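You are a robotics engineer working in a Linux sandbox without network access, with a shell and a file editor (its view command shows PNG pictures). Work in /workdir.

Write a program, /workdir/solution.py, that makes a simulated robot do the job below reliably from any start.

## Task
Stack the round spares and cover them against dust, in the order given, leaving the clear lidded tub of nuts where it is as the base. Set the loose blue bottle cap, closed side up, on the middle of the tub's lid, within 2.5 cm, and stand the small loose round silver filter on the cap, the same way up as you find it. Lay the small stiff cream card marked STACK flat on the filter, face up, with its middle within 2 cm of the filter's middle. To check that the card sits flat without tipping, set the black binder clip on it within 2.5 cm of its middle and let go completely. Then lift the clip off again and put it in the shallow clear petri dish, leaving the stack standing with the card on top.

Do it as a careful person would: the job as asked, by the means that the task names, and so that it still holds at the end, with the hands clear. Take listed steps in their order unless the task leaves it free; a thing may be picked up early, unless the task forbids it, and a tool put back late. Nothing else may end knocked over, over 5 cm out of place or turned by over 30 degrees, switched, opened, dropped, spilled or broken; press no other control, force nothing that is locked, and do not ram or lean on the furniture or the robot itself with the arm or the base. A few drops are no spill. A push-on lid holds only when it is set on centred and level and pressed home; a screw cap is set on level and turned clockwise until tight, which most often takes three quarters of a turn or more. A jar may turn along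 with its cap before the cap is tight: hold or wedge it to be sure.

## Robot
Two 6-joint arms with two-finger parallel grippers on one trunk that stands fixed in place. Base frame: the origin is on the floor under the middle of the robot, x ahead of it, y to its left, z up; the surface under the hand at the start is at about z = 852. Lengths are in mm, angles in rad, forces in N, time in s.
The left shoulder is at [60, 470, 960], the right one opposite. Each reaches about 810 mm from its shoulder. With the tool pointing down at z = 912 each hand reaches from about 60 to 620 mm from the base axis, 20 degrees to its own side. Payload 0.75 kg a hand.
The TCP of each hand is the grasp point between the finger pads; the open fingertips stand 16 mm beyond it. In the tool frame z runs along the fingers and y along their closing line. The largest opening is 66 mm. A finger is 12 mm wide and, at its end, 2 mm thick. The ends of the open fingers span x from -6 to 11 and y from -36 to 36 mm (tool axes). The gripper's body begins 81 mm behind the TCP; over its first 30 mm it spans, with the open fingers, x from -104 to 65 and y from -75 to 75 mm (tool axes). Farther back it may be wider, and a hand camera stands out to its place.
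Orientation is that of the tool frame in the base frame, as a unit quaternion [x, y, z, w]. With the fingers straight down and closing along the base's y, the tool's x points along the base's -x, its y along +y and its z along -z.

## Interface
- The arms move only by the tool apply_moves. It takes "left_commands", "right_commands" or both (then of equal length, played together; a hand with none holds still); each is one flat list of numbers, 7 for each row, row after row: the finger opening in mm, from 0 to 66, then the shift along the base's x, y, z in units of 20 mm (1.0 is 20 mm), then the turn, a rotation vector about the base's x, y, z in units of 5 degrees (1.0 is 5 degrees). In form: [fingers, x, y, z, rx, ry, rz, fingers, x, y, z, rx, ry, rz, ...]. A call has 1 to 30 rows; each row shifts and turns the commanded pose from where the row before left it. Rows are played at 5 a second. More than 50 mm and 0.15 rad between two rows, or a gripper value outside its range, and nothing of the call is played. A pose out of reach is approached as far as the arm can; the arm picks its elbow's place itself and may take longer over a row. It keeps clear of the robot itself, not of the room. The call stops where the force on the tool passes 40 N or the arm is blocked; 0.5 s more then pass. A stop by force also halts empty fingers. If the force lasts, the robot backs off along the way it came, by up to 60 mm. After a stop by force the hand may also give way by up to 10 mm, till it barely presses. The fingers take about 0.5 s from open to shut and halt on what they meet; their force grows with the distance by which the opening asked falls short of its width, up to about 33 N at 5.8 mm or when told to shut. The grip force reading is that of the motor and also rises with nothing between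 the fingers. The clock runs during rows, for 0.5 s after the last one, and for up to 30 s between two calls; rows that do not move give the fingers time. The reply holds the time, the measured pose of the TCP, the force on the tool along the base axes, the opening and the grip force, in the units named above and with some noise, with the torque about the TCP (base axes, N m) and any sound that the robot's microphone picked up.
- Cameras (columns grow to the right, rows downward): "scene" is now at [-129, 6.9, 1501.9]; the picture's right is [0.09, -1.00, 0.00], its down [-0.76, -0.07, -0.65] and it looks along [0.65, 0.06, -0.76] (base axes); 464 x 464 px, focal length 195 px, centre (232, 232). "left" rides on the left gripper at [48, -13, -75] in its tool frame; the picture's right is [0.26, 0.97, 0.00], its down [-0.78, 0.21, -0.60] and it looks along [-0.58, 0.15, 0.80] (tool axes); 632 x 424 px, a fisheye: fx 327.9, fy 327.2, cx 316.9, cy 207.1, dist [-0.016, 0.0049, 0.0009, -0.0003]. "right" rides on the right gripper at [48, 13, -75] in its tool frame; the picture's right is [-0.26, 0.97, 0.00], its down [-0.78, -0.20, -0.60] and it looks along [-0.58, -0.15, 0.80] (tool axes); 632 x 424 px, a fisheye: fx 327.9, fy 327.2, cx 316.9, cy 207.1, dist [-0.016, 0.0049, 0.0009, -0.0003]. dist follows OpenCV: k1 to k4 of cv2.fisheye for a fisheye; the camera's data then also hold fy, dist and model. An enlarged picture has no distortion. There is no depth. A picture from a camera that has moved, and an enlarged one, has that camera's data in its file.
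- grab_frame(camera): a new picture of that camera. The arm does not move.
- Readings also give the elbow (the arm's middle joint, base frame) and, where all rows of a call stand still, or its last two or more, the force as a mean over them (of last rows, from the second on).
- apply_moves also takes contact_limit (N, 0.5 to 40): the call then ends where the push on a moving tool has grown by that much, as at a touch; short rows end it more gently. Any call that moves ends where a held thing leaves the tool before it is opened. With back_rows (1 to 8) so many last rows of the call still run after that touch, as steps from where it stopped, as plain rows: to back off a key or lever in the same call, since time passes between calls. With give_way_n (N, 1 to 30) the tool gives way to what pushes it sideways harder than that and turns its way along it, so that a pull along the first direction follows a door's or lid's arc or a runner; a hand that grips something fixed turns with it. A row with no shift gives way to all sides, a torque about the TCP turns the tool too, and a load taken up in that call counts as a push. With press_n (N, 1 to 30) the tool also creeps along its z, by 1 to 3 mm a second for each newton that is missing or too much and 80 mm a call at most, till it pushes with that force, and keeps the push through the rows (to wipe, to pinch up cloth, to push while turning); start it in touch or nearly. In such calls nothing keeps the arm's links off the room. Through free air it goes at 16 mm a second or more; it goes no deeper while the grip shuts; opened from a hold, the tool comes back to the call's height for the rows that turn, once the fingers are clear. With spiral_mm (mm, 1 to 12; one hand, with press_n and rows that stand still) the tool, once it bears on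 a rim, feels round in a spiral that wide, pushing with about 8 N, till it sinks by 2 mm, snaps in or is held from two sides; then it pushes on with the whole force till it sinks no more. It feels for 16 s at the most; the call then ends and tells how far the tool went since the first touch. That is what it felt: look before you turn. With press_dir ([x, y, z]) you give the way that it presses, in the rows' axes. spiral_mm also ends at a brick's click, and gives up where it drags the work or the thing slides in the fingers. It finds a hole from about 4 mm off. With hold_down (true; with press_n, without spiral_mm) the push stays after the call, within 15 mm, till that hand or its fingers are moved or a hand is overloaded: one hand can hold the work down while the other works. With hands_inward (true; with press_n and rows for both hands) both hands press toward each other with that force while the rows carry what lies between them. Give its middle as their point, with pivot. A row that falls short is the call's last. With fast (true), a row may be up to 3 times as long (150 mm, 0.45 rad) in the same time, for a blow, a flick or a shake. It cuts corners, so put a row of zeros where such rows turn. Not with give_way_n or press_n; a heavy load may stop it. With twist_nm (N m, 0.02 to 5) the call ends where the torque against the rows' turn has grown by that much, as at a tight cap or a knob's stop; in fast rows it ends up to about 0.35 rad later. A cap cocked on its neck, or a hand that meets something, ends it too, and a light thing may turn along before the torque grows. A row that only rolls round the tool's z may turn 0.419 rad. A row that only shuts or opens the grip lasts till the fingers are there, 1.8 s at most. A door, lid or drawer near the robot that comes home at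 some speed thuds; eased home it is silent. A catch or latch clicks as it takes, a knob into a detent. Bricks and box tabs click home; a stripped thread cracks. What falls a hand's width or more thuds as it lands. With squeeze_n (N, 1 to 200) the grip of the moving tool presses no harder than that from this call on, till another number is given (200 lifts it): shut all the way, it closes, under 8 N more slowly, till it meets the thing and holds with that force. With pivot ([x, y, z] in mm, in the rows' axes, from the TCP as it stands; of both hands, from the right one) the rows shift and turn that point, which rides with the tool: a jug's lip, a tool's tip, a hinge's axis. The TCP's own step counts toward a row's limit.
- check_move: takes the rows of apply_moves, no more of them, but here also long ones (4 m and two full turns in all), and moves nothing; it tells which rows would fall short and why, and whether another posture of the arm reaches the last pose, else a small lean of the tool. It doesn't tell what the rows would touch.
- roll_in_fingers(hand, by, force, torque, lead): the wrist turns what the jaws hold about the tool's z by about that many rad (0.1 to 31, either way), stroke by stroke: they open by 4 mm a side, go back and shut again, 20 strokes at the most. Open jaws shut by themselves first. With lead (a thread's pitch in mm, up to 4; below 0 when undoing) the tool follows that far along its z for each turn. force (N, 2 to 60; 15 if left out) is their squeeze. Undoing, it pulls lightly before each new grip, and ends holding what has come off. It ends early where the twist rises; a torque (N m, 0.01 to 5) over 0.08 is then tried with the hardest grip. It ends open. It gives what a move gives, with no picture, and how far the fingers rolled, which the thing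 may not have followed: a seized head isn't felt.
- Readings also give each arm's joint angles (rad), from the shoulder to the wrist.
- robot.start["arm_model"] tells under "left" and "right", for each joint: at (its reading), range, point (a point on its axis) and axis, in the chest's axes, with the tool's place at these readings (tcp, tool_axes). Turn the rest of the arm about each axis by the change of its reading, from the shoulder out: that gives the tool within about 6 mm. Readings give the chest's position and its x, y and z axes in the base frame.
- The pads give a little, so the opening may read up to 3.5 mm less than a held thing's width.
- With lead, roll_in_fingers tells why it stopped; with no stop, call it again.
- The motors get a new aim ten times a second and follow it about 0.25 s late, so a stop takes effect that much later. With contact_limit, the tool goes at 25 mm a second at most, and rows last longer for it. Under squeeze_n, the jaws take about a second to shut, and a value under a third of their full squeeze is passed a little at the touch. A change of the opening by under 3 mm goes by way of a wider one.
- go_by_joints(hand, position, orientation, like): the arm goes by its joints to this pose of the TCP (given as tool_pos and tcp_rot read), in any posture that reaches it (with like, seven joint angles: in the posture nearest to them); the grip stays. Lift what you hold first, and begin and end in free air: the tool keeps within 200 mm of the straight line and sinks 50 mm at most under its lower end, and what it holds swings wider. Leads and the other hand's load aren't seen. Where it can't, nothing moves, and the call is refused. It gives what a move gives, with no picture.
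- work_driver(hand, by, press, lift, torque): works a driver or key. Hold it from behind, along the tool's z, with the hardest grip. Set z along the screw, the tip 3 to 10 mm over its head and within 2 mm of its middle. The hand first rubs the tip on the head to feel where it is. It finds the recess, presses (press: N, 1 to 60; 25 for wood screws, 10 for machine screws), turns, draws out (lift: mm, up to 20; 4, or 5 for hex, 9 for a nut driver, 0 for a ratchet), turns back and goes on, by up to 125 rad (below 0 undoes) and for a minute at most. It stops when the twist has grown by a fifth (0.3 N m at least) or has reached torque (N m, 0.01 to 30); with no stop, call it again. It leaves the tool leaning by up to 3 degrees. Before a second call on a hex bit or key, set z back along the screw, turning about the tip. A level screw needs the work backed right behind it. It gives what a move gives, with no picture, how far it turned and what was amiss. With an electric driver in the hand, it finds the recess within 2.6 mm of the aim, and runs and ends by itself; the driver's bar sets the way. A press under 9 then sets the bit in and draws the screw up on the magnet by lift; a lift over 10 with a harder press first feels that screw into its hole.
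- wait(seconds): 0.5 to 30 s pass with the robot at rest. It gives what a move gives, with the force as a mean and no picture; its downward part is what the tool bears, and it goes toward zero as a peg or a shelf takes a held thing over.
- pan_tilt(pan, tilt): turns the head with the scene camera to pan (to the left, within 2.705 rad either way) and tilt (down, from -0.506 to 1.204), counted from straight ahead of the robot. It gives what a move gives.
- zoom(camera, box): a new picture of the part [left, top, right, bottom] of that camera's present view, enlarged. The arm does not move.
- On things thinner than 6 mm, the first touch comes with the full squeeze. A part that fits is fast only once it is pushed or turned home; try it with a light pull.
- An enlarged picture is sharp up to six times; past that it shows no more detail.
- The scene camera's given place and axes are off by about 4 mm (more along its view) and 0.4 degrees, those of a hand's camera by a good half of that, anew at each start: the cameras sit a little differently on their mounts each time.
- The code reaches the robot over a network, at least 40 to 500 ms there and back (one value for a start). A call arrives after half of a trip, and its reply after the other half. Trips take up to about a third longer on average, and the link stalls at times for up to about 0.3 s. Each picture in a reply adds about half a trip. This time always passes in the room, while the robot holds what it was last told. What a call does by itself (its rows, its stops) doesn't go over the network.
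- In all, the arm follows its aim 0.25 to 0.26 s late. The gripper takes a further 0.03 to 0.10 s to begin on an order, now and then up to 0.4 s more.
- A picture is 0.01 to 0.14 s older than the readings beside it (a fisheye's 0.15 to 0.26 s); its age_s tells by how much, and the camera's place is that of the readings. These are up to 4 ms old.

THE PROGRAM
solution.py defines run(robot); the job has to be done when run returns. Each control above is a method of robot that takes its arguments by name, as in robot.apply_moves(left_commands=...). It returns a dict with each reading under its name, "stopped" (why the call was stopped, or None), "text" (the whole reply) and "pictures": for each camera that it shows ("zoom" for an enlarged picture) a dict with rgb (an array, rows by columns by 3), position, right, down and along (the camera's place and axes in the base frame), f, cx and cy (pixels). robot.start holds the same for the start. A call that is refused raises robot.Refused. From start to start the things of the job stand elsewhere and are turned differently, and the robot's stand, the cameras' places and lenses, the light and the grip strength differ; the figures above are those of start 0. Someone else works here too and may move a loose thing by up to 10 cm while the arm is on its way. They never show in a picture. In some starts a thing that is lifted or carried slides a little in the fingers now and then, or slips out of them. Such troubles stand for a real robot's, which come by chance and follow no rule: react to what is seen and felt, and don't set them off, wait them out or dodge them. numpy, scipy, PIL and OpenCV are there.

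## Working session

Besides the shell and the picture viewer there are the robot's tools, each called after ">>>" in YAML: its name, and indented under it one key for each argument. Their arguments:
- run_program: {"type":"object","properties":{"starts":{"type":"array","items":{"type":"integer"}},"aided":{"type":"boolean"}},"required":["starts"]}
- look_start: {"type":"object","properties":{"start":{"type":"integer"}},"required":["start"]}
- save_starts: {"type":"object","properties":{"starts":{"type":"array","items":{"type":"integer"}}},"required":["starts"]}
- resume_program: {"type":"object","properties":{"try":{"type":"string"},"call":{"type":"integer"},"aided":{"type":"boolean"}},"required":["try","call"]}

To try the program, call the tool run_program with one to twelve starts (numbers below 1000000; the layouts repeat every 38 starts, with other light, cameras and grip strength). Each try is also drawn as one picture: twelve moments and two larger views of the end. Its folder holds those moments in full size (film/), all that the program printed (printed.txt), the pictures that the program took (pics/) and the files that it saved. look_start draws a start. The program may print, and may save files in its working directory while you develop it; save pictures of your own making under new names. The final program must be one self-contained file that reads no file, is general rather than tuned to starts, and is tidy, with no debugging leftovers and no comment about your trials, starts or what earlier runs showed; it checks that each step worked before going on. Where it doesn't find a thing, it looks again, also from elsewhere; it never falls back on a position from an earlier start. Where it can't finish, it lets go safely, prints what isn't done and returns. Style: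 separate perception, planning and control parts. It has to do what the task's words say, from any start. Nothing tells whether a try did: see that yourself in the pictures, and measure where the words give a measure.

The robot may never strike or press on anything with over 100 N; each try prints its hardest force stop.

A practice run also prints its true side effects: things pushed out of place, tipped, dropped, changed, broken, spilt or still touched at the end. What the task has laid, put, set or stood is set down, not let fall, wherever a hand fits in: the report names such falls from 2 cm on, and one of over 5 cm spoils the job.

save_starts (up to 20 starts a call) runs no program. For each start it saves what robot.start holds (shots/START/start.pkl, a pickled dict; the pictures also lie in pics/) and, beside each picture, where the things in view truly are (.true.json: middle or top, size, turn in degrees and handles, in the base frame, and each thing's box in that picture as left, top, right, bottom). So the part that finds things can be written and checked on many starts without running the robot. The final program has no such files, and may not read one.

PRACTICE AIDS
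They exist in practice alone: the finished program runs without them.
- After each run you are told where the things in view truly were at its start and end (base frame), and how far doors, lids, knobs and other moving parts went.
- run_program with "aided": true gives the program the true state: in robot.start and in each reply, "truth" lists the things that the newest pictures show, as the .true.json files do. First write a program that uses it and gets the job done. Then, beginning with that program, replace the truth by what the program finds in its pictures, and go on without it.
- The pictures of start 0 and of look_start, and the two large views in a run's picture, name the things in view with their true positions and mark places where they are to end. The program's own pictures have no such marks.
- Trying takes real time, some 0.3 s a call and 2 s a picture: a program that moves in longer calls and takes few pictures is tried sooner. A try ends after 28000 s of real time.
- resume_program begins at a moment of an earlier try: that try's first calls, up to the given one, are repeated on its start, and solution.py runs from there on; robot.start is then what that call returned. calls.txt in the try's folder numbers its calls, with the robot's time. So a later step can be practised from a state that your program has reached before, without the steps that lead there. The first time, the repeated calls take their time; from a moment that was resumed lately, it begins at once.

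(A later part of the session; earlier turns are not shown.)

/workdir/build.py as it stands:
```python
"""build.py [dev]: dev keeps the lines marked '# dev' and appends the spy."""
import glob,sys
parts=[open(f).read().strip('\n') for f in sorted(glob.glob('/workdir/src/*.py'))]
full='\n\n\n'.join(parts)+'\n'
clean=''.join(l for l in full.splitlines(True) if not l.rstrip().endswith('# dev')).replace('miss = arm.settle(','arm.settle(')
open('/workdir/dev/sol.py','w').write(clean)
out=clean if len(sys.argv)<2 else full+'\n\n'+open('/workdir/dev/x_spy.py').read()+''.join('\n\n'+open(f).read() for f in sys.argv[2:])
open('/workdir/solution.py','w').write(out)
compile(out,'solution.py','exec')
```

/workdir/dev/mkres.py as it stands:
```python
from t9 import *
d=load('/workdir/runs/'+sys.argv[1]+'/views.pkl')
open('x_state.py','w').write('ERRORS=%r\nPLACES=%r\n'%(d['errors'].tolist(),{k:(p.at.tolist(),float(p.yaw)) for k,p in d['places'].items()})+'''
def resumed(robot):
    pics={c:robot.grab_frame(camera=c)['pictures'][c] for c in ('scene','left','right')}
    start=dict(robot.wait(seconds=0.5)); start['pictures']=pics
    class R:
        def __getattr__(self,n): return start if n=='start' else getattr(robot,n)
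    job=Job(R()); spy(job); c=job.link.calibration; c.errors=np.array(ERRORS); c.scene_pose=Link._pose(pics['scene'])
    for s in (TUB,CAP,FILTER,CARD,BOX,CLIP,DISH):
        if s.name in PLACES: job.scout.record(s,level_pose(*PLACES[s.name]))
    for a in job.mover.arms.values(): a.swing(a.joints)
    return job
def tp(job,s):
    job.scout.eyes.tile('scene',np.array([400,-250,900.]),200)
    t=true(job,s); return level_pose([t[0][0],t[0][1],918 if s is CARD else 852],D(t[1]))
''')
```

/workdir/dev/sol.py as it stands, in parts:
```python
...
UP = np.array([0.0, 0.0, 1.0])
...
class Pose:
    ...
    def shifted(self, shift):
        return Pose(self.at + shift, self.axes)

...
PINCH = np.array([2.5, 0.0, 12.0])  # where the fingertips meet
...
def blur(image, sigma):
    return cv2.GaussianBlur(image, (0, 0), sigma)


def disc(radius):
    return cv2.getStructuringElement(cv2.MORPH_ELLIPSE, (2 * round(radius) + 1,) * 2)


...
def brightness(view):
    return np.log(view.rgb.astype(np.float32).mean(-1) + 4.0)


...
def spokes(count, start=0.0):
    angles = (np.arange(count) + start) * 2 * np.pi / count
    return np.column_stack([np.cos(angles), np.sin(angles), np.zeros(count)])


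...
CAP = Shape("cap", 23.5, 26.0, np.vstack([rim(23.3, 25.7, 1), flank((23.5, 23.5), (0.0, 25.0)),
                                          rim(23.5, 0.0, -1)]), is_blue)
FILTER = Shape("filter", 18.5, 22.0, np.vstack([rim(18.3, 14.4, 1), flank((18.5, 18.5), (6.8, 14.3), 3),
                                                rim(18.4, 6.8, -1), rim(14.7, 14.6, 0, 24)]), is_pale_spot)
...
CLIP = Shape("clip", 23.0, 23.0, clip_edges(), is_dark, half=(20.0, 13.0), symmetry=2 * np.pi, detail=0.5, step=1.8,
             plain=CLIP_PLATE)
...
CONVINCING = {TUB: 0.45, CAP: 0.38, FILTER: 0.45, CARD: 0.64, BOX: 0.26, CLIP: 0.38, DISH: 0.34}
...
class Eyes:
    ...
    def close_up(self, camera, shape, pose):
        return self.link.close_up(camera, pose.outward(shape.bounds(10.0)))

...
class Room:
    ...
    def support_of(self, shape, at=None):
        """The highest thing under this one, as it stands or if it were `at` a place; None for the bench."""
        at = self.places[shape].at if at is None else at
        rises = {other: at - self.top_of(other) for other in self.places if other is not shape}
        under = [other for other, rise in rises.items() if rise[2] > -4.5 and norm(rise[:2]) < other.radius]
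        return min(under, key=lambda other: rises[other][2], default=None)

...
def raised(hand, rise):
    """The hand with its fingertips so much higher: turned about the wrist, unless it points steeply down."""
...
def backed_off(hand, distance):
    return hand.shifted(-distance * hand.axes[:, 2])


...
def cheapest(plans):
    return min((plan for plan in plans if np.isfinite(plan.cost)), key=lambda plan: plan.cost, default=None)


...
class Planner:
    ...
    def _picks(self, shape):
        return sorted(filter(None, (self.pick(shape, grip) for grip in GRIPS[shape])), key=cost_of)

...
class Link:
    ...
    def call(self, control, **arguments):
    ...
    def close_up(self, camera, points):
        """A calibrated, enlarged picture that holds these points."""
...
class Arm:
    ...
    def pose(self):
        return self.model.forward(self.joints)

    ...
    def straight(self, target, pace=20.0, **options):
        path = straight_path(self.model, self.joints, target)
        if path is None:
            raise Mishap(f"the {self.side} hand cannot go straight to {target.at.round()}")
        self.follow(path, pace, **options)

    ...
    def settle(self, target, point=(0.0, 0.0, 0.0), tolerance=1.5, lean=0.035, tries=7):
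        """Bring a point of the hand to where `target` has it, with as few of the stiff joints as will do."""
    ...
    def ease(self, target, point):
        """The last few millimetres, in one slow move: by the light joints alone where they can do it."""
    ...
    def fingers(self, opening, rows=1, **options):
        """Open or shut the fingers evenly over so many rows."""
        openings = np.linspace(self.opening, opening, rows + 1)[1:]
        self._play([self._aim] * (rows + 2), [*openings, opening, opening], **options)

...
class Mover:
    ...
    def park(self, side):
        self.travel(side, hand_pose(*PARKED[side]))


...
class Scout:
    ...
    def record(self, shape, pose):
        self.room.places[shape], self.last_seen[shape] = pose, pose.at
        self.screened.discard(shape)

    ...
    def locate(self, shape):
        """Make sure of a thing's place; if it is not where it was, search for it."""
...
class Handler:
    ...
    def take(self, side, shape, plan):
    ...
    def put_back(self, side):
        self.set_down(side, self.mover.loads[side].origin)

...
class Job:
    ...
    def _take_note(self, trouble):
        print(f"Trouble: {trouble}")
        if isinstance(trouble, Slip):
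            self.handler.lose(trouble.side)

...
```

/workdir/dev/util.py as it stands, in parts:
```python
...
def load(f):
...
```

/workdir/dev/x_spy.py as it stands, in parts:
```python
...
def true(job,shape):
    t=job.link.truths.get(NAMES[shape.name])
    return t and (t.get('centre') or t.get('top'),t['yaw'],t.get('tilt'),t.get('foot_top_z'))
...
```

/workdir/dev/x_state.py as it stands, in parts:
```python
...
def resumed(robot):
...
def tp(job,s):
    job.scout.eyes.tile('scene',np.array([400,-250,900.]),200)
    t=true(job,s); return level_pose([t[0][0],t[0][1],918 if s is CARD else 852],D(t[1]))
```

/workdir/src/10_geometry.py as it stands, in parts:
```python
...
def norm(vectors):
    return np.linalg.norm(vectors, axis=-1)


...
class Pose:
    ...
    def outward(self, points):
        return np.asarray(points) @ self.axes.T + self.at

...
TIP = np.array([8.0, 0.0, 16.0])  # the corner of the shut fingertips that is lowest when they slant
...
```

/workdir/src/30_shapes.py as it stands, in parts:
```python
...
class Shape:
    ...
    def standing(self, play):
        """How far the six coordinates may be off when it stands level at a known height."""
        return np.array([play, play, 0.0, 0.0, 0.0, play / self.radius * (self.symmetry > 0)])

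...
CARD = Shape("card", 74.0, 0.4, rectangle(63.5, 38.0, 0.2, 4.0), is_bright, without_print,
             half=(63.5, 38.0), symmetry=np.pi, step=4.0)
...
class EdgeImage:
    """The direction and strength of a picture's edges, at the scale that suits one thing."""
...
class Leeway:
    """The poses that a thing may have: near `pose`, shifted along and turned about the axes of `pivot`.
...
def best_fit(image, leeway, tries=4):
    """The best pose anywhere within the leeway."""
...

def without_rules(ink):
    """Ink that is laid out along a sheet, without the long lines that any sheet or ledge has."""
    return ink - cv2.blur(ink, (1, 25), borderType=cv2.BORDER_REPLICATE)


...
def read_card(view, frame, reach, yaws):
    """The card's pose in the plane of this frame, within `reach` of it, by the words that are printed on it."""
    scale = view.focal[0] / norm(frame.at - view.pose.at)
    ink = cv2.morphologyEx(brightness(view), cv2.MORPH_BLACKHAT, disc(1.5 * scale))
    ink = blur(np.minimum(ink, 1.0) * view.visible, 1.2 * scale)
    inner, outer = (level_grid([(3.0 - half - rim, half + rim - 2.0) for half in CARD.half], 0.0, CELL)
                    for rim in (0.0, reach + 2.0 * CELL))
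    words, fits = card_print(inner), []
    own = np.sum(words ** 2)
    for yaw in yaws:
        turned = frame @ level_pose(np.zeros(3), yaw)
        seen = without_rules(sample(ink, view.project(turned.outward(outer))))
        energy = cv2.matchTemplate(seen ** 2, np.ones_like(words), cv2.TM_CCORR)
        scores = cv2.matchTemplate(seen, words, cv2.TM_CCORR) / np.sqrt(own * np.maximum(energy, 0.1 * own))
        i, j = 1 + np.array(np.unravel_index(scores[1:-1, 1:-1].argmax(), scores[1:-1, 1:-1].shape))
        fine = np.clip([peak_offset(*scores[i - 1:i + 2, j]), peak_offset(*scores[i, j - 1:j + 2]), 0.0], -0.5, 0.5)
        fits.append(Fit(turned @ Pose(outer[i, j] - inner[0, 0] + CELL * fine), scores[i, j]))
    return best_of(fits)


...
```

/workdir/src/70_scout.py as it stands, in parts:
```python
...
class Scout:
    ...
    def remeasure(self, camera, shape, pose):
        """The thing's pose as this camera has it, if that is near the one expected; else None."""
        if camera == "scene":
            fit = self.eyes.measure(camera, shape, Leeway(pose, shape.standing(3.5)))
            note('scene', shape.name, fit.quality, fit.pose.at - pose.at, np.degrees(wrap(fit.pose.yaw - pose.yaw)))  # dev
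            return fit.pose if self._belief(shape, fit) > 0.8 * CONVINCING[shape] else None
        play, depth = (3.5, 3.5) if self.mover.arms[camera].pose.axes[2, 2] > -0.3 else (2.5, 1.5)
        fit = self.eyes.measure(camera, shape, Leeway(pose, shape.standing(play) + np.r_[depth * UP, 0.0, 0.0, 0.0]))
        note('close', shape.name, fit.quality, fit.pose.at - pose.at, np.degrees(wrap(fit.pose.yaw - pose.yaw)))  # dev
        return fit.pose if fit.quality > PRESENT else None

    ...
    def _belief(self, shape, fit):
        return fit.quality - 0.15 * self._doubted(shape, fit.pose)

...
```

View /workdir/view/a.png

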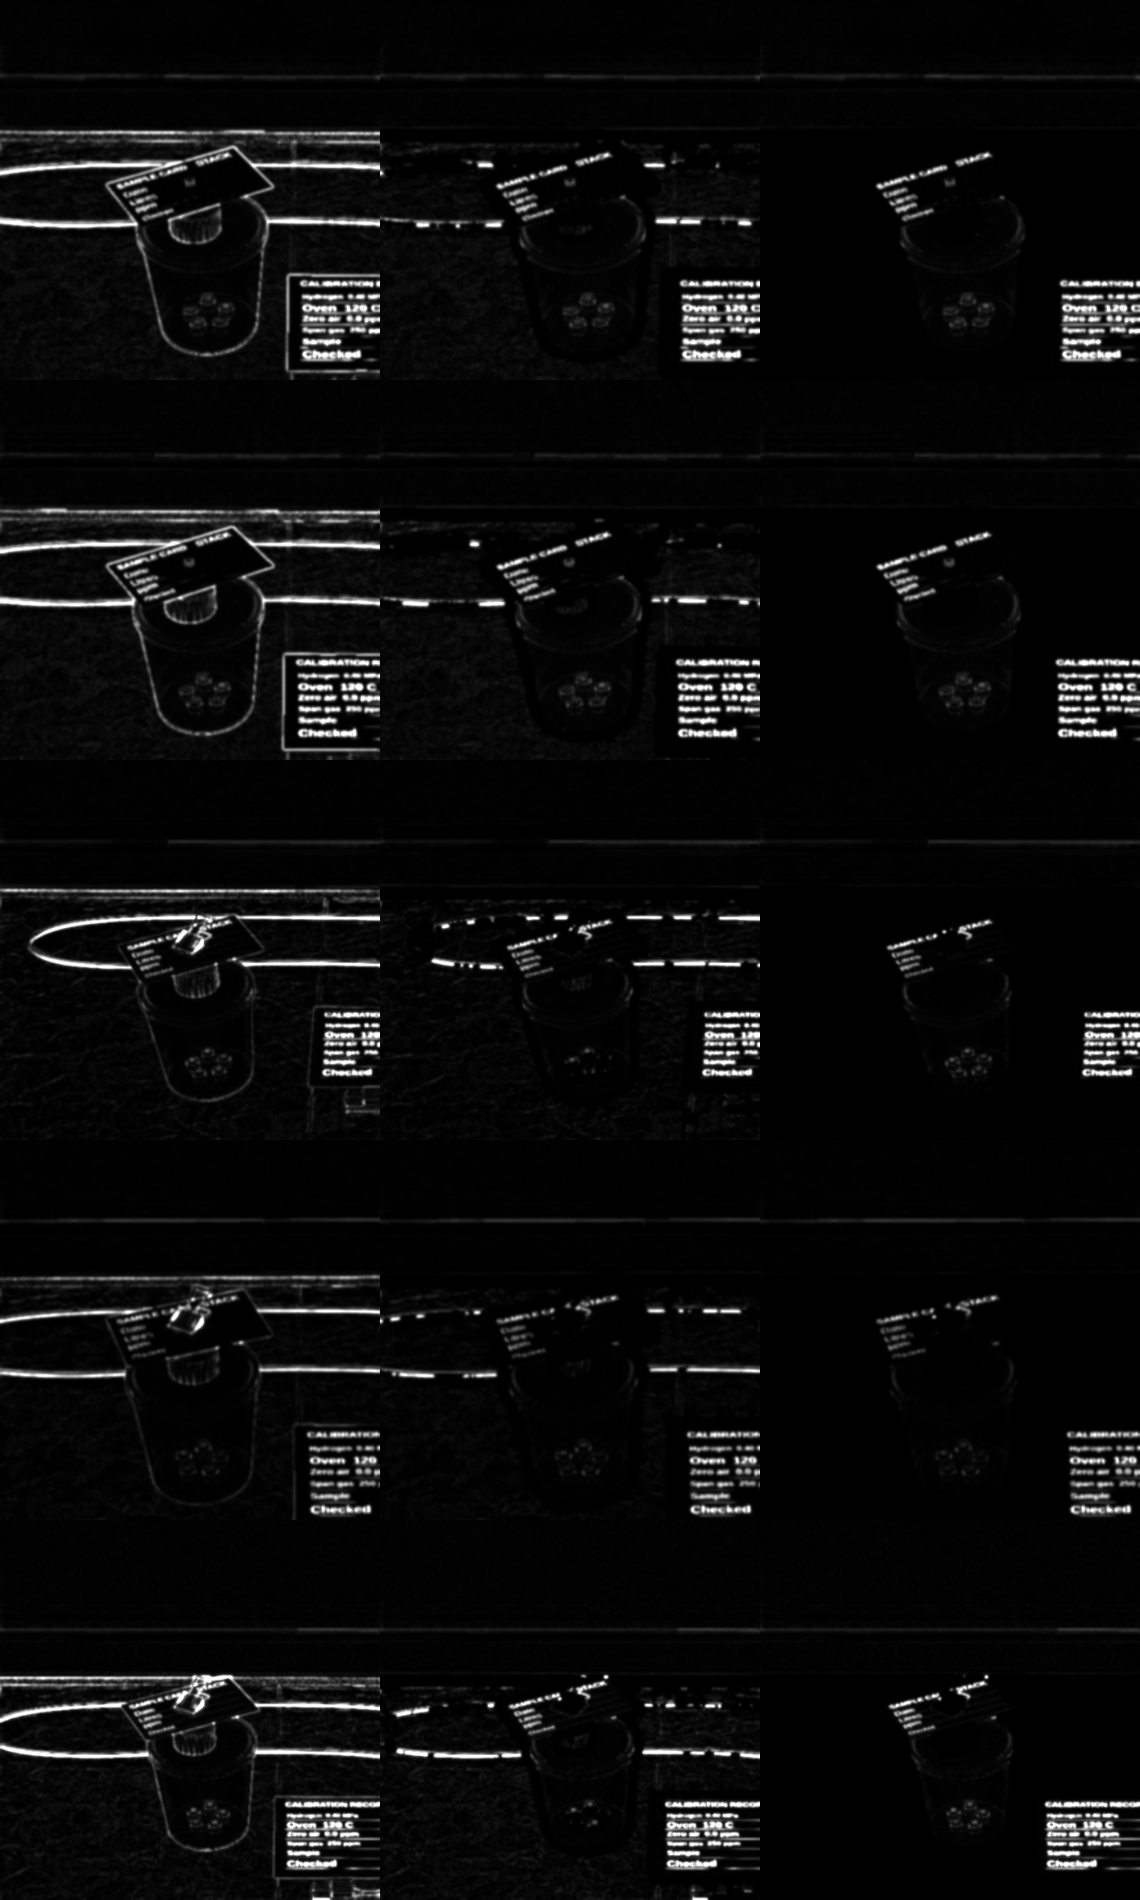

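```bash
cd /workdir; python3 - <<'E'
p='src/30_shapes.py'; s=open(p).read()
s=s.replace('''    scale = view.focal[0] / norm(frame.at - view.pose.at)
    ink = cv2.morphologyEx(brightness(view), cv2.MORPH_BLACKHAT, disc(1.5 * scale))
    ink = blur(np.minimum(ink, 1.0) * view.visible, 1.2 * scale)
    inner, outer''','''    ink = ink_of(view, view.focal[0] / norm(frame.at - view.pose.at))
    inner, outer''')
s=s.replace('''def without_rules(ink):''','''def ink_of(view, scale):
    """The fine dark marks in a picture, but for those on or beside something dark."""
    shade = brightness(view)
    paper = cv2.morphologyEx(shade, cv2.MORPH_CLOSE, disc(1.5 * scale))
    clear = cv2.erode(paper, disc(1.5 * scale)) > cv2.dilate(paper, disc(8.0 * scale)) - 0.5
    return blur(np.minimum(paper - shade, 1.0) * (clear & view.visible), 1.2 * scale)


def without_rules(ink):''')
open(p,'w').write(s)
E
grep -n "def visible" -A5 src/10_geometry.py; python3 build.py; cd dev; cat t60.py; cat > t66.py <<'E'
from t9 import *
import pickle
L=pickle.load(open('clipcard.pkl','rb')); R=[]
for k,(run,i,v,p,t) in enumerate(L):
    e=best_fit(EdgeImage(v,CARD,p.at),Leeway(p,CARD.standing(3.5)))
    r=read_card(v,p,12.,np.radians(np.r_[np.arange(-12,12.5,2),180+np.arange(-12,12.5,2)]))
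    R.append([e.quality,r.quality,norm(r.pose.at-e.pose.at),run[-2:]=='89'])
R=np.array(R); print(np.sort(R[:,:2],0)[:8].T.round(2)); print(np.median(R,0),R.max(0),R[R[:,3]>0])
E
python3 t66.py; time python3 t60.py | tail -12
```

```text
208:    def visible(self):
209-        return np.ones(self.rgb.shape[:2], bool) if self.hidden is None else ~self.hidden
210-
211-    def project(self, points):
212-        """Pixel (column, row) of each point; far outside the picture if it lies behind."""
213-        local = self.pose.inward(points)
from t9 import *
from multiprocessing import Pool
S=pickle.load(open('surveys.pkl','rb'))
def one(k):
    n,tiles,T,b=S[k]; tp=true_pose(T,'card'); t0=time.time()
    G=level_grid(SEARCH_AREA,b+66,CARD.step).reshape(-1,3)
    F=sorted(search(CARD,tiles,G),key=lambda f:-f.quality); t=time.time()-t0
    ok=lambda f: norm((f.pose.at-tp.at)[:2])<16 and abs(wrap(f.pose.yaw-tp.yaw))<.3
    good=[f for f in F if ok(f)]; bad=[f for f in F if not ok(f)]
    v=min(tiles,key=lambda v:np.abs(v.project(tp.at)-v.size/2).max())
    e=best_fit(EdgeImage(v,CARD,tp.at),Leeway(good[0].pose,CARD.standing(3.5)))
    low=read_card(v,level_pose(meet_level(v.pose.at,unit(good[0].pose.at-v.pose.at),b)),20.,tp.yaw+np.radians([-2,0,2]))
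    return n,good[0].quality,bad[0].quality if bad else 0,t,e.quality,*(e.pose.at-good[0].pose.at)[:2],np.degrees(wrap(e.pose.yaw-good[0].pose.yaw)),low.quality
with Pool(2) as P: R=np.array(P.map(one,range(len(S))))
print('lowest true',R[np.argsort(R[:,1])[:6],:2].tolist()); print('highest false',R[np.argsort(-R[:,2])[:6]][:,[0,2]].round(2).tolist())
print('median',np.median(R,0)); g=R[R[:,4]>.65]; print(len(g),'edge-print',g[:,5:8].mean(0),g[:,5:8].std(0),'wrong level',R[:,8].max(),'time',R[:,3].max()); print(R[np.argsort(R[:,4])[:6]])
[[0.46 0.56 0.6  0.6  0.61 0.61 0.62 0.63]
 [0.54 0.57 0.6  0.62 0.64 0.65 0.65 0.65]]
[0.85 0.7  0.7  0.  ] [0.91 0.85 1.67 1.  ] [[0.46 0.54 0.52 1.  ]]
lowest true [[37.0, 0.7908629775047302], [44.0, 0.7925540208816528], [50.0, 0.7975054383277893], [35.0, 0.8022964596748352], [45.0, 0.8064151406288147], [17.0, 0.8066396117210388]]
highest false [[45.0, 0.56], [3.0, 0.53], [44.0, 0.53], [41.0, 0.53], [75.0, 0.52], [49.0, 0.5]]
median [35.    0.84  0.44  3.77  0.78  0.08 -0.27  0.15  0.49]
55 edge-print [ 0.09 -0.29  0.1 ] [0.2  0.16 0.24] wrong level 0.5171175599098206 time 5.517782688140869
[[71.    0.85  0.38  4.77  0.39 -0.47 -0.22 -0.25  0.49]
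 [65.    0.85  0.37  3.61  0.56  0.07 -0.26 -0.13  0.48]
 [28.    0.83  0.41  3.51  0.57  0.08 -0.02  0.45  0.47]
 [76.    0.81  0.37  3.73  0.59  0.03  0.05 -0.07  0.46]
 [ 4.    0.85  0.4   4.48  0.59 -0.06 -0.09  0.15  0.47]
 [31.    0.83  0.4   3.99  0.6  -0.06 -0.34  0.53  0.49]]
real	2m7.893s
user	3m50.911s
sys	0m18.534s
```

```bash
cd /workdir; python3 - <<'E'
p='src/70_scout.py'; s=open(p).read()
s=s.replace('''            return fit.pose if self._belief(shape, fit) > 0.8 * CONVINCING[shape] else None
''','''            laden = shape is CARD and self.room.support_of(CARD, pose.at) is FILTER  # the clip may hide some of it
            return fit.pose if self._belief(shape, fit) > (0.65 if laden else 0.8) * CONVINCING[shape] else None
''')
open(p,'w').write(s)
E
python3 build.py; cd dev; python3 mkres.py 033_start87; cat > x12.py <<'E'
def run(robot):
    job=resumed(robot); arm=job.mover.arms['left']; arm.opening=58.
    def tr(tag):
        job.link.close_up('scene',arm.pose.at+90*spokes(8)); print(tag,'t %.1f'%job.link.readings['t'],'w',arm.width,arm.pose.at.round(),true(job,FILTER))
    tr('start')
    arm.fingers(0.0,1,squeeze_n=SQ); tr('shut')
    try:
        arm.ease(raised(arm.pose,8.0),PINCH); tr('eased')
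        arm.straight(backed_off(arm.pose,20.0).shifted(20.0*UP),10.0); tr('lifted')
        arm.straight(arm.pose.shifted(60.0*UP),20.0); tr('lifted2')
    except Mishap as m: print(m); tr('lost')
    job.link.call('wait',seconds=2.); tr('end')
SQ=8.
E
cd ..; python3 build.py dev dev/x_state.py dev/x12.py; sed -n 86,95p runs/033_start87/calls.txt
```

```text
86 155.2 s zoom
87 157.4 s apply_moves
88 158.8 s apply_moves
89 158.9 s zoom
90 163.9 s apply_moves
91 165.9 s apply_moves
92 169.1 s apply_moves
93 171.6 s apply_moves
94 171.7 s zoom
95 176.9 s apply_moves
```

>>> resume_program:
  try: "033_start87"
  call: 90
  aided: true

```text
start 87: the program ran to its end; ended at 179 s after 15 calls; force stops 0; side effects: none; picture: runs/034_start87/film.png
truly, at the start (base frame, mm): cap middle [650.0, 300.0, 865.0], turned -90.0 degrees; tub lid middle [664.0, 173.0, 973.0], turned 154.0 degrees; spare filter middle [557.0, 365.0, 863.0], turned -85.0 degrees; sample card middle [470.0, -155.0, 918.0], turned -90.0 degrees; binder clip middle [553.0, -28.0, 858.0], turned 41.0 degrees; weighing dish top [483.0, 157.0, 856.0], turned 15.0 degrees; pump button middle [323.0, 797.0, 1042.0], slid to -0.0 (shut 0.0, open 2.0); right lid latch middle [348.0, 735.0, 978.0], turned to 90.0 degrees (shut 0.0, open 90.0); printer flap middle [322.0, 845.0, 985.0], turned to 0.0 degrees (shut 0.0, open 80.0); print button middle [325.0, 892.0, 1042.0], slid to -0.0 (shut 0.0, open 2.0); box of nitrile gloves middle [470.0, -220.0, 885.0], turned -90.0 degrees; analyser lid middle [380.0, 982.0, 1181.0], turned to 183.5 degrees (shut 0.0, open 184.0); clip jaw middle [552.0, -27.0, 864.0], turned to -0.0 degrees (shut 0.0, open 35.0); petri dish middle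 [483.0, 157.0, 859.0], turned 15.0 degrees; mains connector middle [604.0, -11.0, 860.0], turned 0.0 degrees; left fuse cap middle [324.0, 1063.0, 915.0], turned -91.0 degrees
truly, at the end (base frame, mm): cap middle [661.0, 173.0, 987.0], turned -51.0 degrees; tub lid middle [662.0, 174.0, 973.0], turned 154.0 degrees; spare filter middle [554.0, 369.0, 863.0], turned -80.0 degrees; sample card middle [470.0, -155.0, 918.0], turned -90.0 degrees; weighing dish top [483.0, 157.0, 856.0], turned 15.0 degrees; tube nut middle [665.0, 193.0, 862.0], turned -114.0 degrees; tool drawer middle [493.0, 270.0, 719.0], slid to 0.0 (shut 0.0, open 360.0); tub of tube nuts middle [662.0, 174.0, 911.0], turned 154.0 degrees; petri dish middle [483.0, 157.0, 859.0], turned 15.0 degrees; sorbent tube middle [688.0, 568.0, 905.0], turned -90.0 degrees; printer roll middle [612.0, 600.0, 864.0], turned -90.0 degrees; tube cap middle [688.0, 568.0, 953.0], turned -90.0 degrees; tube nut middle [671.0, 158.0, 862.0], turned -160.0 degrees; vent sample canister middle [780.0, 492.0, 920.0], turned 90.0 degrees; sorbent tube middle [688.0, 610.0, 905.0], turned -90.0 degrees; tube cap middle [688.0, 610.0, 953.0], turned -90.0 degrees
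truly, parts that move: pump button slides from 0 (shut) to 2 (open) mm: -0 at the start, -0 to -0 on the way, -0 at the end; right lid latch turns from 0 (shut) to 90 (open) degrees: 90 at the start, 90 to 90 on the way, 90 at the end; printer flap turns from 0 (shut) to 80 (open) degrees: 0 at the start, 0 to 0 on the way, 0 at the end; print button slides from 0 (shut) to 2 (open) mm: -0 at the start, -0 to -0 on the way, -0 at the end; analyser lid turns from 0 (shut) to 184 (open) degrees: 183.5 at the start, 183.5 to 183.5 on the way, 183.5 at the end; clip jaw turns from 0 (shut) to 35 (open) degrees: -0 at the start, -0 to -0 on the way, -0 at the end; left toolbox latch turns from 0 (shut) to 100 (open) degrees: -0 at the start, -0 to -0 on the way, -0 at the end; toolbox lid turns from 0 (shut) to 105 (open) degrees: -0 at the start, -0 to -0 on the way, -0 at the end
start t 167.1 w 58.4 [550. 376. 871.] ([557.0, 365.0, 863.0], -85.0, 0, [852.0, 874.0])
shut t 169.8 w 36.1 [549. 376. 869.] ([557.0, 366.0, 863.0], -85.0, 0, [852.0, 874.0])
eased t 173.4 w 36.1 [555. 370. 878.] ([564.0, 359.0, 872.0], -85.0, 3, [859.0, 885.0])
the left hand has lost what it held
lost t 175.9 w 20.2 [545. 381. 911.] ([554.0, 369.0, 863.0], -80.0, 0, [852.0, 874.0])
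end t 178.6 w 0.0 [545. 380. 912.] ([554.0, 369.0, 863.0], -80.0, 0, [852.0, 874.0])
```

```bash
cd /workdir; sed -i 's/^SQ=8./SQ=20./' dev/x12.py; python3 build.py dev dev/x_state.py dev/x12.py; grep -n "width 3\|LOST\|lost" runs/025_start52/log.txt | head -4
```

```text
37:[81 t153 v16] width 35.60
42:[86 t162 v18] MISHAP the left hand has lost what it held
```

>>> resume_program:
  try: "033_start87"
  call: 90
  aided: true

```text
start 87: the program ran to its end; ended at 180 s after 17 calls; force stops 0; side effects: new filter is still touched; picture: runs/035_start87/film.png
truly, at the start (base frame, mm): cap middle [650.0, 300.0, 865.0], turned -90.0 degrees; tub lid middle [664.0, 173.0, 973.0], turned 154.0 degrees; spare filter middle [557.0, 365.0, 863.0], turned -85.0 degrees; sample card middle [470.0, -155.0, 918.0], turned -90.0 degrees; binder clip middle [553.0, -28.0, 858.0], turned 41.0 degrees; weighing dish top [483.0, 157.0, 856.0], turned 15.0 degrees; pump button middle [323.0, 797.0, 1042.0], slid to -0.0 (shut 0.0, open 2.0); right lid latch middle [348.0, 735.0, 978.0], turned to 90.0 degrees (shut 0.0, open 90.0); printer flap middle [322.0, 845.0, 985.0], turned to 0.0 degrees (shut 0.0, open 80.0); print button middle [325.0, 892.0, 1042.0], slid to -0.0 (shut 0.0, open 2.0); box of nitrile gloves middle [470.0, -220.0, 885.0], turned -90.0 degrees; analyser lid middle [380.0, 982.0, 1181.0], turned to 183.5 degrees (shut 0.0, open 184.0); clip jaw middle [552.0, -27.0, 864.0], turned to -0.0 degrees (shut 0.0, open 35.0); petri dish middle [483.0, 157.0, 859.0], turned 15.0 degrees; mains connector middle [604.0, -11.0, 860.0], turned 0.0 degrees; left fuse cap middle [324.0, 1063.0, 915.0], turned -91.0 degrees
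truly, at the end (base frame, mm): cap middle [661.0, 173.0, 987.0], turned -51.0 degrees; tub lid middle [662.0, 174.0, 973.0], turned 154.0 degrees; spare filter middle [554.0, 368.0, 965.0], turned -80.0 degrees; sample card middle [470.0, -155.0, 918.0], turned -90.0 degrees; weighing dish top [483.0, 157.0, 856.0], turned 15.0 degrees; tub of tube nuts middle [662.0, 174.0, 911.0], turned 154.0 degrees; tube cap middle [688.0, 568.0, 953.0], turned -90.0 degrees; tube nut middle [665.0, 193.0, 862.0], turned -114.0 degrees; petri dish middle [483.0, 157.0, 859.0], turned 15.0 degrees; printer roll middle [612.0, 600.0, 864.0], turned -90.0 degrees; vent sample canister middle [780.0, 492.0, 920.0], turned 90.0 degrees; tool drawer middle [493.0, 270.0, 719.0], slid to 0.0 (shut 0.0, open 360.0); sorbent tube middle [688.0, 610.0, 905.0], turned -90.0 degrees; tube block middle [688.0, 610.0, 867.0], turned -90.0 degrees; yard sample canister middle [780.0, 554.0, 920.0], turned 90.0 degrees; sorbent tube middle [688.0, 652.0, 905.0], turned -90.0 degrees
truly, parts that move: pump button slides from 0 (shut) to 2 (open) mm: -0 at the start, -0 to -0 on the way, -0 at the end; right lid latch turns from 0 (shut) to 90 (open) degrees: 90 at the start, 90 to 90 on the way, 90 at the end; printer flap turns from 0 (shut) to 80 (open) degrees: 0 at the start, 0 to 0 on the way, 0 at the end; print button slides from 0 (shut) to 2 (open) mm: -0 at the start, -0 to -0 on the way, -0 at the end; analyser lid turns from 0 (shut) to 184 (open) degrees: 183.5 at the start, 183.5 to 183.5 on the way, 183.5 at the end; clip jaw turns from 0 (shut) to 35 (open) degrees: -0 at the start, -0 to -0 on the way, -0 at the end; tool drawer slides from 0 (shut) to 360 (open) mm: 0 at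 the start, 0 to 0 on the way, 0 at the end
start t 167.1 w 58.4 [550. 376. 871.] ([557.0, 365.0, 863.0], -85.0, 0, [852.0, 874.0])
shut t 169.2 w 35.6 [549. 376. 869.] ([557.0, 366.0, 863.0], -85.0, 0, [852.0, 874.0])
eased t 172.8 w 35.4 [555. 370. 878.] ([564.0, 358.0, 871.0], -81.0, 2, [859.0, 883.0])
lifted t 174.9 w 35.4 [546. 380. 912.] ([555.0, 369.0, 905.0], -81.0, 2, [893.0, 917.0])
lifted2 t 177.3 w 35.4 [544. 380. 972.] ([553.0, 368.0, 962.0], -80.0, 2, [950.0, 974.0])
end t 180.0 w 35.4 [545. 380. 974.] ([554.0, 368.0, 965.0], -80.0, 2, [953.0, 977.0])
```

```bash
cd /workdir; grep -n "^PINCH\|^TIP\|^PALM\|^OPEN" -A1 src/10_geometry.py; grep -n "def finger_parts" -A14 src/10_geometry.py; cat > dev/x12.py <<'E'
def run(robot):
    job=resumed(robot); arm=job.mover.arms['left']; arm.opening=58.
    def tr(tag):
        job.link.close_up('scene',arm.pose.at+90*spokes(8)); t=true(job,FILTER); print(tag,'t%.0f'%job.link.readings['t'],'w',arm.width,(np.array(t[0])-arm.pose.outward(PINCH)).round(1),t[2])
    if DEEP:
        p=arm.pose; arm.settle(p.shifted(DEEP*p.axes[:,2]),PINCH,1.0)
    print('tip',arm.pose.outward(TIP).round(1))
    arm.fingers(0.0,1,squeeze_n=SQ); tr('shut')
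    try:
        arm.ease(raised(arm.pose,8.0),PINCH); tr('eased')
        arm.straight(backed_off(arm.pose,20.0).shifted(20.0*UP),10.0); tr('lifted')
        p=arm.pose
        for k in range(14):
            arm.straight(p.shifted([0,0,80.*(1-k%2)]),20.0); tr(k)
    except Mishap as m: print(m); tr('lost')
SQ=20.; DEEP=0
E
python3 build.py dev dev/x_state.py dev/x12.py
```

```text
169:OPEN = 66.0
170:PINCH = np.array([2.5, 0.0, 12.0])  # where the fingertips meet
171:TIP = np.array([8.0, 0.0, 16.0])  # the corner of the shut fingertips that is lowest when they slant
172-FINGER = finger_surface()
173:PALM = [block_surface((-32, 22), (-76, 76), (-105, -73)), block_surface((-40, 25), (-30, 30), (-200, -105)),
174-        block_surface((-115, -60), (-26, 26), (-141, -94)), block_surface((41, 65), (-26, 26), (-97, -73))]
178:def finger_parts(hand, opening):
179-    finger = FINGER + [0.0, opening / 2, 0.0]
180-    return [hand.outward(finger), hand.outward(finger * [1.0, -1.0, 1.0])]
181-
182-
183-def arm_parts(model, joints, opening):
184-    """Sets of points whose convex hulls hold the fingers, the hand and the forearm."""
185-    elbow, wrist, hand = model.chain(joints)
186-    ball = ARM_RADIUS * np.vstack([np.eye(3), -np.eye(3)])
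187-    return finger_parts(hand, opening) + [hand.outward(part) for part in PALM] + [np.r_[elbow + ball, wrist + ball]]
188-
189-
190-@dataclass(frozen=True, eq=False)
191-class View:
192-    """A picture, the pose of its camera (axes: right, down, along) and its lens."""
```

>>> resume_program:
  try: "033_start87"
  call: 90
  aided: true

```text
start 87: the program ran to its end; ended at 211 s after 40 calls; force stops 0; side effects: new filter is still touched; new filter does not stay where it was left; picture: runs/036_start87/film.png
truly, at the start (base frame, mm): cap middle [650.0, 300.0, 865.0], turned -90.0 degrees; tub lid middle [664.0, 173.0, 973.0], turned 154.0 degrees; spare filter middle [557.0, 365.0, 863.0], turned -85.0 degrees; sample card middle [470.0, -155.0, 918.0], turned -90.0 degrees; binder clip middle [553.0, -28.0, 858.0], turned 41.0 degrees; weighing dish top [483.0, 157.0, 856.0], turned 15.0 degrees; pump button middle [323.0, 797.0, 1042.0], slid to -0.0 (shut 0.0, open 2.0); right lid latch middle [348.0, 735.0, 978.0], turned to 90.0 degrees (shut 0.0, open 90.0); printer flap middle [322.0, 845.0, 985.0], turned to 0.0 degrees (shut 0.0, open 80.0); print button middle [325.0, 892.0, 1042.0], slid to -0.0 (shut 0.0, open 2.0); box of nitrile gloves middle [470.0, -220.0, 885.0], turned -90.0 degrees; analyser lid middle [380.0, 982.0, 1181.0], turned to 183.5 degrees (shut 0.0, open 184.0); clip jaw middle [552.0, -27.0, 864.0], turned to -0.0 degrees (shut 0.0, open 35.0); petri dish middle [483.0, 157.0, 859.0], turned 15.0 degrees; mains connector middle [604.0, -11.0, 860.0], turned 0.0 degrees; left fuse cap middle [324.0, 1063.0, 915.0], turned -91.0 degrees
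truly, at the end (base frame, mm): cap middle [661.0, 173.0, 987.0], turned -51.0 degrees; tub lid middle [662.0, 174.0, 973.0], turned 154.0 degrees; spare filter middle [555.0, 368.0, 903.0], turned -80.0 degrees; sample card middle [470.0, -155.0, 918.0], turned -90.0 degrees; weighing dish top [483.0, 157.0, 856.0], turned 15.0 degrees; tube nut middle [665.0, 193.0, 862.0], turned -114.0 degrees; tub of tube nuts middle [662.0, 174.0, 911.0], turned 154.0 degrees; tool drawer middle [493.0, 270.0, 719.0], slid to 0.0 (shut 0.0, open 360.0); petri dish middle [483.0, 157.0, 859.0], turned 15.0 degrees; sorbent tube middle [688.0, 568.0, 905.0], turned -90.0 degrees; printer roll middle [612.0, 600.0, 864.0], turned -90.0 degrees; tube cap middle [688.0, 568.0, 953.0], turned -90.0 degrees; tube nut middle [671.0, 158.0, 862.0], turned -160.0 degrees; vent sample canister middle [780.0, 492.0, 920.0], turned 90.0 degrees; sorbent tube middle [688.0, 610.0, 905.0], turned -90.0 degrees; tube cap middle [688.0, 610.0, 953.0], turned -90.0 degrees
truly, parts that move: pump button slides from 0 (shut) to 2 (open) mm: -0 at the start, -0 to -0 on the way, -0 at the end; right lid latch turns from 0 (shut) to 90 (open) degrees: 90 at the start, 90 to 90 on the way, 90 at the end; printer flap turns from 0 (shut) to 80 (open) degrees: 0 at the start, 0 to 0 on the way, 0 at the end; print button slides from 0 (shut) to 2 (open) mm: -0 at the start, -0 to -0 on the way, -0 at the end; analyser lid turns from 0 (shut) to 184 (open) degrees: 183.5 at the start, 183.5 to 183.5 on the way, 183.5 at the end; clip jaw turns from 0 (shut) to 35 (open) degrees: -0 at the start, -0 to -0 on the way, -0 at the end; tool drawer slides from 0 (shut) to 360 (open) mm: 0 at the start,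 0 to 0 on the way, 0 at the end
tip [553.1 372.1 853.4]
shut t169 w 35.6 [ 4.5 -5.6  3.9] 0
eased t173 w 35.6 [ 3.9 -6.3  3.6] 3
lifted t175 w 35.6 [ 4.2 -6.5  4.2] 3
0 t177 w 35.6 [ 3.3 -6.5  4.4] 4
1 t180 w 35.6 [ 3.8 -5.9  3.4] 4
2 t182 w 35.6 [ 3.4 -6.1  3.4] 3
3 t185 w 35.6 [ 4.  -6.2  3.8] 3
4 t188 w 35.6 [ 3.5 -6.6  3.5] 4
5 t190 w 35.6 [ 4.1 -5.9  2.9] 4
6 t193 w 35.6 [ 4.2 -6.6  4.1] 3
7 t195 w 35.6 [ 3.8 -6.1  3.7] 3
8 t198 w 35.6 [ 3.9 -6.3  3.5] 4
9 t200 w 35.4 [ 3.7 -6.4  2.6] 3
10 t203 w 35.4 [ 3.8 -6.6  3. ] 3
11 t205 w 35.4 [ 3.5 -6.3  2.2] 3
12 t208 w 35.4 [ 3.2 -6.4 -0.8] 2
13 t210 w 35.4 [ 3.8 -6.  -1.3] 2
```

```bash
cd /workdir; grep -n "width 4" -B2 runs/033_start87/log.txt | cut -c1-80; cat > dev/x13.py <<'E'
def run(robot):
    job=resumed(robot); arm=job.mover.arms['left']; arm.opening=66.; room=job.room
    for s in (CAP,FILTER,CARD,CLIP): room.places.pop(s)
    job.scout.record(CAP,tp(job,CAP)); job.scout.record(FILTER,tp(job,FILTER)); job.mover.exits['left']=66.,raised(arm.pose,45.)
    def tr(s):
        job.link.close_up('scene',arm.pose.at+90*spokes(8)); t=true(job,s); return (np.array(t[0])-arm.pose.outward(PINCH))[2].round(1),t[2],t[0]
    for k in range(10):
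        s=CAP
        job.mover.park('left'); job.scout.locate(s); P=job.mover.planners['left']; z=[]
        try:
            job.handler.take('left',s,cheapest(P._picks(s))); p=arm.pose; z.append(tr(s)[0])
            for j in range(8):
                arm.straight(p.shifted([-30.*(1-j%2),0,60.*(1-j%2)]),20.0); z.append(tr(s)[0])
            job.handler.put_back('left')
        except Mishap as m:
            print(m,tr(s)); job._take_note(m)
        print(k,np.array(z))
E
python3 build.py dev dev/x_state.py dev/x13.py
```

```text
23-[63 t111 v11] close cap 0.53 [0.02 0.18 0.34] 0.00
24-[64 t114 v11] eased [ 1.38 -0.12  3.  ]
25:[65 t116 v11] width 45.70
```

>>> resume_program:
  try: "033_start87"
  call: 64
  aided: true

```text
start 87: the program ran to its end; ended at 763 s after 404 calls; force stops 0; side effects: none; picture: runs/037_start87/film.png
truly, at the start (base frame, mm): cap middle [650.0, 300.0, 865.0], turned -90.0 degrees; tub lid middle [664.0, 173.0, 973.0], turned 154.0 degrees; spare filter middle [557.0, 365.0, 863.0], turned -85.0 degrees; sample card middle [470.0, -155.0, 918.0], turned -90.0 degrees; binder clip middle [553.0, -28.0, 858.0], turned 41.0 degrees; weighing dish top [483.0, 157.0, 856.0], turned 15.0 degrees; pump button middle [323.0, 797.0, 1042.0], slid to -0.0 (shut 0.0, open 2.0); right lid latch middle [348.0, 735.0, 978.0], turned to 90.0 degrees (shut 0.0, open 90.0); printer flap middle [322.0, 845.0, 985.0], turned to 0.0 degrees (shut 0.0, open 80.0); print button middle [325.0, 892.0, 1042.0], slid to -0.0 (shut 0.0, open 2.0); box of nitrile gloves middle [470.0, -220.0, 885.0], turned -90.0 degrees; analyser lid middle [380.0, 982.0, 1181.0], turned to 183.5 degrees (shut 0.0, open 184.0); clip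 jaw middle [552.0, -27.0, 864.0], turned to -0.0 degrees (shut 0.0, open 35.0); petri dish middle [483.0, 157.0, 859.0], turned 15.0 degrees; mains connector middle [604.0, -11.0, 860.0], turned 0.0 degrees; left fuse cap middle [324.0, 1063.0, 915.0], turned -91.0 degrees
truly, at the end (base frame, mm): cap middle [651.0, 293.0, 865.0], turned -86.0 degrees; tub lid middle [664.0, 173.0, 973.0], turned 154.0 degrees; spare filter middle [557.0, 365.0, 863.0], turned -85.0 degrees; sample card middle [470.0, -155.0, 918.0], turned -90.0 degrees; weighing dish top [483.0, 157.0, 856.0], turned 15.0 degrees; tube nut middle [667.0, 192.0, 862.0], turned -114.0 degrees; tube nut middle [647.0, 181.0, 862.0], turned 154.0 degrees; tube nut middle [683.0, 176.0, 862.0], turned -137.0 degrees; tub of tube nuts middle [664.0, 173.0, 911.0], turned 154.0 degrees; tube nut middle [651.0, 159.0, 862.0], turned 177.0 degrees; tube nut middle [673.0, 156.0, 862.0], turned -160.0 degrees; petri dish middle [483.0, 157.0, 859.0], turned 15.0 degrees; tool drawer middle [493.0, 270.0, 719.0], slid to 0.0 (shut 0.0, open 360.0); vent sample canister middle [780.0, 492.0, 920.0], turned 90.0 degrees; yard sample canister middle [780.0, 554.0, 920.0], turned 90.0 degrees; mains connector middle [604.0, -11.0, 860.0], turned 0.0 degrees
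truly, parts that move: pump button slides from 0 (shut) to 2 (open) mm: -0 at the start, -0 to -0 on the way, -0 at the end; right lid latch turns from 0 (shut) to 90 (open) degrees: 90 at the start, 90 to 90 on the way, 90 at the end; printer flap turns from 0 (shut) to 80 (open) degrees: 0 at the start, 0 to 0 on the way, 0 at the end; print button slides from 0 (shut) to 2 (open) mm: -0 at the start, -0 to -0 on the way, -0 at the end; analyser lid turns from 0 (shut) to 184 (open) degrees: 183.5 at the start, 183.5 to 183.5 on the way, 183.5 at the end; clip jaw turns from 0 (shut) to 35 (open) degrees: -0 at the start, -0 to -0 on the way, -0 at the end; left toolbox latch turns from 0 (shut) to 100 (open) degrees: -0 at the start, -0 to -0 on the way, -0 at the end; toolbox lid turns from 0 (shut) to 105 (open) degrees: -0 at the start, -0 to -0 on the way, -0 at the end
0 [-2.5 -3.1 -2.7 -2.9 -2.7 -2.7 -2.6 -2.6 -3.2]
1 [-1.5 -1.5 -1.5 -3.4 -3.6 -3.3 -3.9 -3.9 -3.6]
2 [0.5 0.3 0.5 0.4 0.7 0.8 0.8 0.2 0.7]
3 [ 0.6  0.5  0.3 -0.5  0.5  0.5  0.4  0.1  0.4]
4 [-1.  -0.8 -3.7 -3.1 -3.3 -6.5 -5.6 -6.  -5.5]
5 [-0.2 -1.2 -0.7 -0.8 -0.7 -1.  -1.4 -1.  -0.3]
6 [-0.1 -0.6 -0.4 -0.8 -1.2 -0.8 -1.  -0.6 -0.1]
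7 [-2.9 -3.7 -4.  -4.1 -4.  -3.8 -4.1 -3.8 -3.4]
8 [ 0.2 -3.4 -3.2 -4.1 -3.5 -3.4 -3.3 -4.  -3.6]
9 [-0.8 -0.7 -0.8 -1.  -1.4 -1.4 -0.5 -1.  -0.7]
```

```bash
cd /workdir; sed -i 's/for k in range(10):/for k in range(12):/; s/        s=CAP/        s=FILTER; GRIPS[s]=round_grips(7.5 if k<6 else 10.5,58.)/' dev/x13.py; python3 build.py dev dev/x_state.py dev/x13.py; grep -n "def finger_surface" -A12 src/10_geometry.py
```

```text
158:def finger_surface():
159-    """Points of the finger on the +y side when it is shut."""
160-    levels, sides = (-76, -55, -40, 16), ((-20, -26, -21, -3), (20, 26, 18, 8), (8, 7, 6, 0), (28, 28, 26, 2))
161-    points = []
162-    for z in (16, 10, 2, -8, -18, -29, -40, -48, -55, -66, -76):
163-        back, front, inner, outer = (np.interp(z, levels, side) for side in sides)
164-        points += [(x, y, z) for x in (back, (back + front) / 2, front) for y in (inner, outer)]
165-    return np.array(points)
166-
167-
168-# The hand, in its own frame
169-OPEN = 66.0
170-PINCH = np.array([2.5, 0.0, 12.0])  # where the fingertips meet
```

>>> resume_program:
  try: "033_start87"
  call: 64
  aided: true

```text
start 87: the program crashed; ended at 807 s after 436 calls; force stops 0; side effects: new filter tipped; picture: runs/038_start87/film.png
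truly, at the start (base frame, mm): cap middle [650.0, 300.0, 865.0], turned -90.0 degrees; tub lid middle [664.0, 173.0, 973.0], turned 154.0 degrees; spare filter middle [557.0, 365.0, 863.0], turned -85.0 degrees; sample card middle [470.0, -155.0, 918.0], turned -90.0 degrees; binder clip middle [553.0, -28.0, 858.0], turned 41.0 degrees; weighing dish top [483.0, 157.0, 856.0], turned 15.0 degrees; pump button middle [323.0, 797.0, 1042.0], slid to -0.0 (shut 0.0, open 2.0); right lid latch middle [348.0, 735.0, 978.0], turned to 90.0 degrees (shut 0.0, open 90.0); printer flap middle [322.0, 845.0, 985.0], turned to 0.0 degrees (shut 0.0, open 80.0); print button middle [325.0, 892.0, 1042.0], slid to -0.0 (shut 0.0, open 2.0); box of nitrile gloves middle [470.0, -220.0, 885.0], turned -90.0 degrees; analyser lid middle [380.0, 982.0, 1181.0], turned to 183.5 degrees (shut 0.0, open 184.0); clip jaw middle [552.0, -27.0, 864.0], turned to -0.0 degrees (shut 0.0, open 35.0); petri dish middle [483.0, 157.0, 859.0], turned 15.0 degrees; mains connector middle [604.0, -11.0, 860.0], turned 0.0 degrees; left fuse cap middle [324.0, 1063.0, 915.0], turned -91.0 degrees
truly, at the end (base frame, mm): cap middle [706.0, 328.0, 875.0], turned -112.0 degrees; tub lid middle [664.0, 173.0, 973.0], turned 154.0 degrees; spare filter middle [691.0, 292.0, 868.0], turned -148.0 degrees; sample card middle [470.0, -155.0, 918.0], turned -90.0 degrees; weighing dish top [483.0, 157.0, 856.0], turned 15.0 degrees; box of nitrile gloves middle [470.0, -220.0, 885.0], turned -90.0 degrees; left toolbox latch middle [632.0, -339.0, 991.0], turned to -0.0 degrees (shut 0.0, open 100.0); right lid latch middle [348.0, 735.0, 978.0], turned to 90.0 degrees (shut 0.0, open 90.0)
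truly, parts that move: pump button slides from 0 (shut) to 2 (open) mm: -0 at the start, -0 to -0 on the way, -0 at the end; right lid latch turns from 0 (shut) to 90 (open) degrees: 90 at the start, 90 to 90 on the way, 90 at the end; printer flap turns from 0 (shut) to 80 (open) degrees: 0 at the start, 0 to 0 on the way, 0 at the end; print button slides from 0 (shut) to 2 (open) mm: -0 at the start, -0 to -0 on the way, -0 at the end; analyser lid turns from 0 (shut) to 184 (open) degrees: 183.5 at the start, 183.5 to 183.5 on the way, 183.5 at the end; clip jaw turns from 0 (shut) to 35 (open) degrees: -0 at the start, -0 to -0 on the way, -0 at the end; tool drawer slides from 0 (shut) to 360 (open) mm: 0 at the start, 0 to 0 on the way, 0 at the end; left toolbox latch turns from 0 (shut) to 100 (open) degrees: -0 at the start, -0 to -0 on the way, -0 at the end
0 [4.8 3.8 4.2 4.8 4.1 4.8 4.6 4.4 4.7]
1 [4.4 4.2 4.8 4.9 4.7 4.6 5.  4.6 4.9]
2 [ 4.4  4.2  2.1  1.9  1.6  2.  -1.3 -2.1 -0.7]
3 [4.6 1.8 2.3 2.2 2.2 2.3 2.2 1.5 1.7]
the left hand has lost what it held (np.float64(-37.3), 180, [625.0, 332.0, 863.0])
Trouble: the left hand has lost what it held
4 []
5 [5.3 5.1 4.7 4.5 4.6 4.9 4.4 4.9 5. ]
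6 [1.7 0.8 0.8 1.3 0.5 0.9 0.6 0.7 1.3]
7 [0.9 2.2 1.9 1.2 1.7 2.1 1.6 2.2 2. ]
the left hand has lost what it held (np.float64(49.2), 179, [654.0, 296.0, 909.0])
Trouble: the left hand has lost what it held
8 [-5.5 -5.4 -5.9 -7.  -6.6 -7.  -7.  -6.7 -6.5]
the filter is not where it was (np.float64(-34.5), 135, [691.0, 292.0, 868.0])
Trouble: the filter is not where it was
9 []
Traceback (most recent call last):
  File "solution.py", line 2259, in run
    job.mover.park('left'); job.scout.locate(s); P=job.mover.planners['left']; z=[]
                            ~~~~~~~~~~~~~~~~^^^
  File "solution.py", line 1767, in locate
    self.find(shape)
    ~~~~~~~~~^^^^^^^
  File "solution.py", line 1786, in find
    raise Trouble(f"the {shape.name} cannot be found")
<run_path>.Trouble: the filter cannot be found
```

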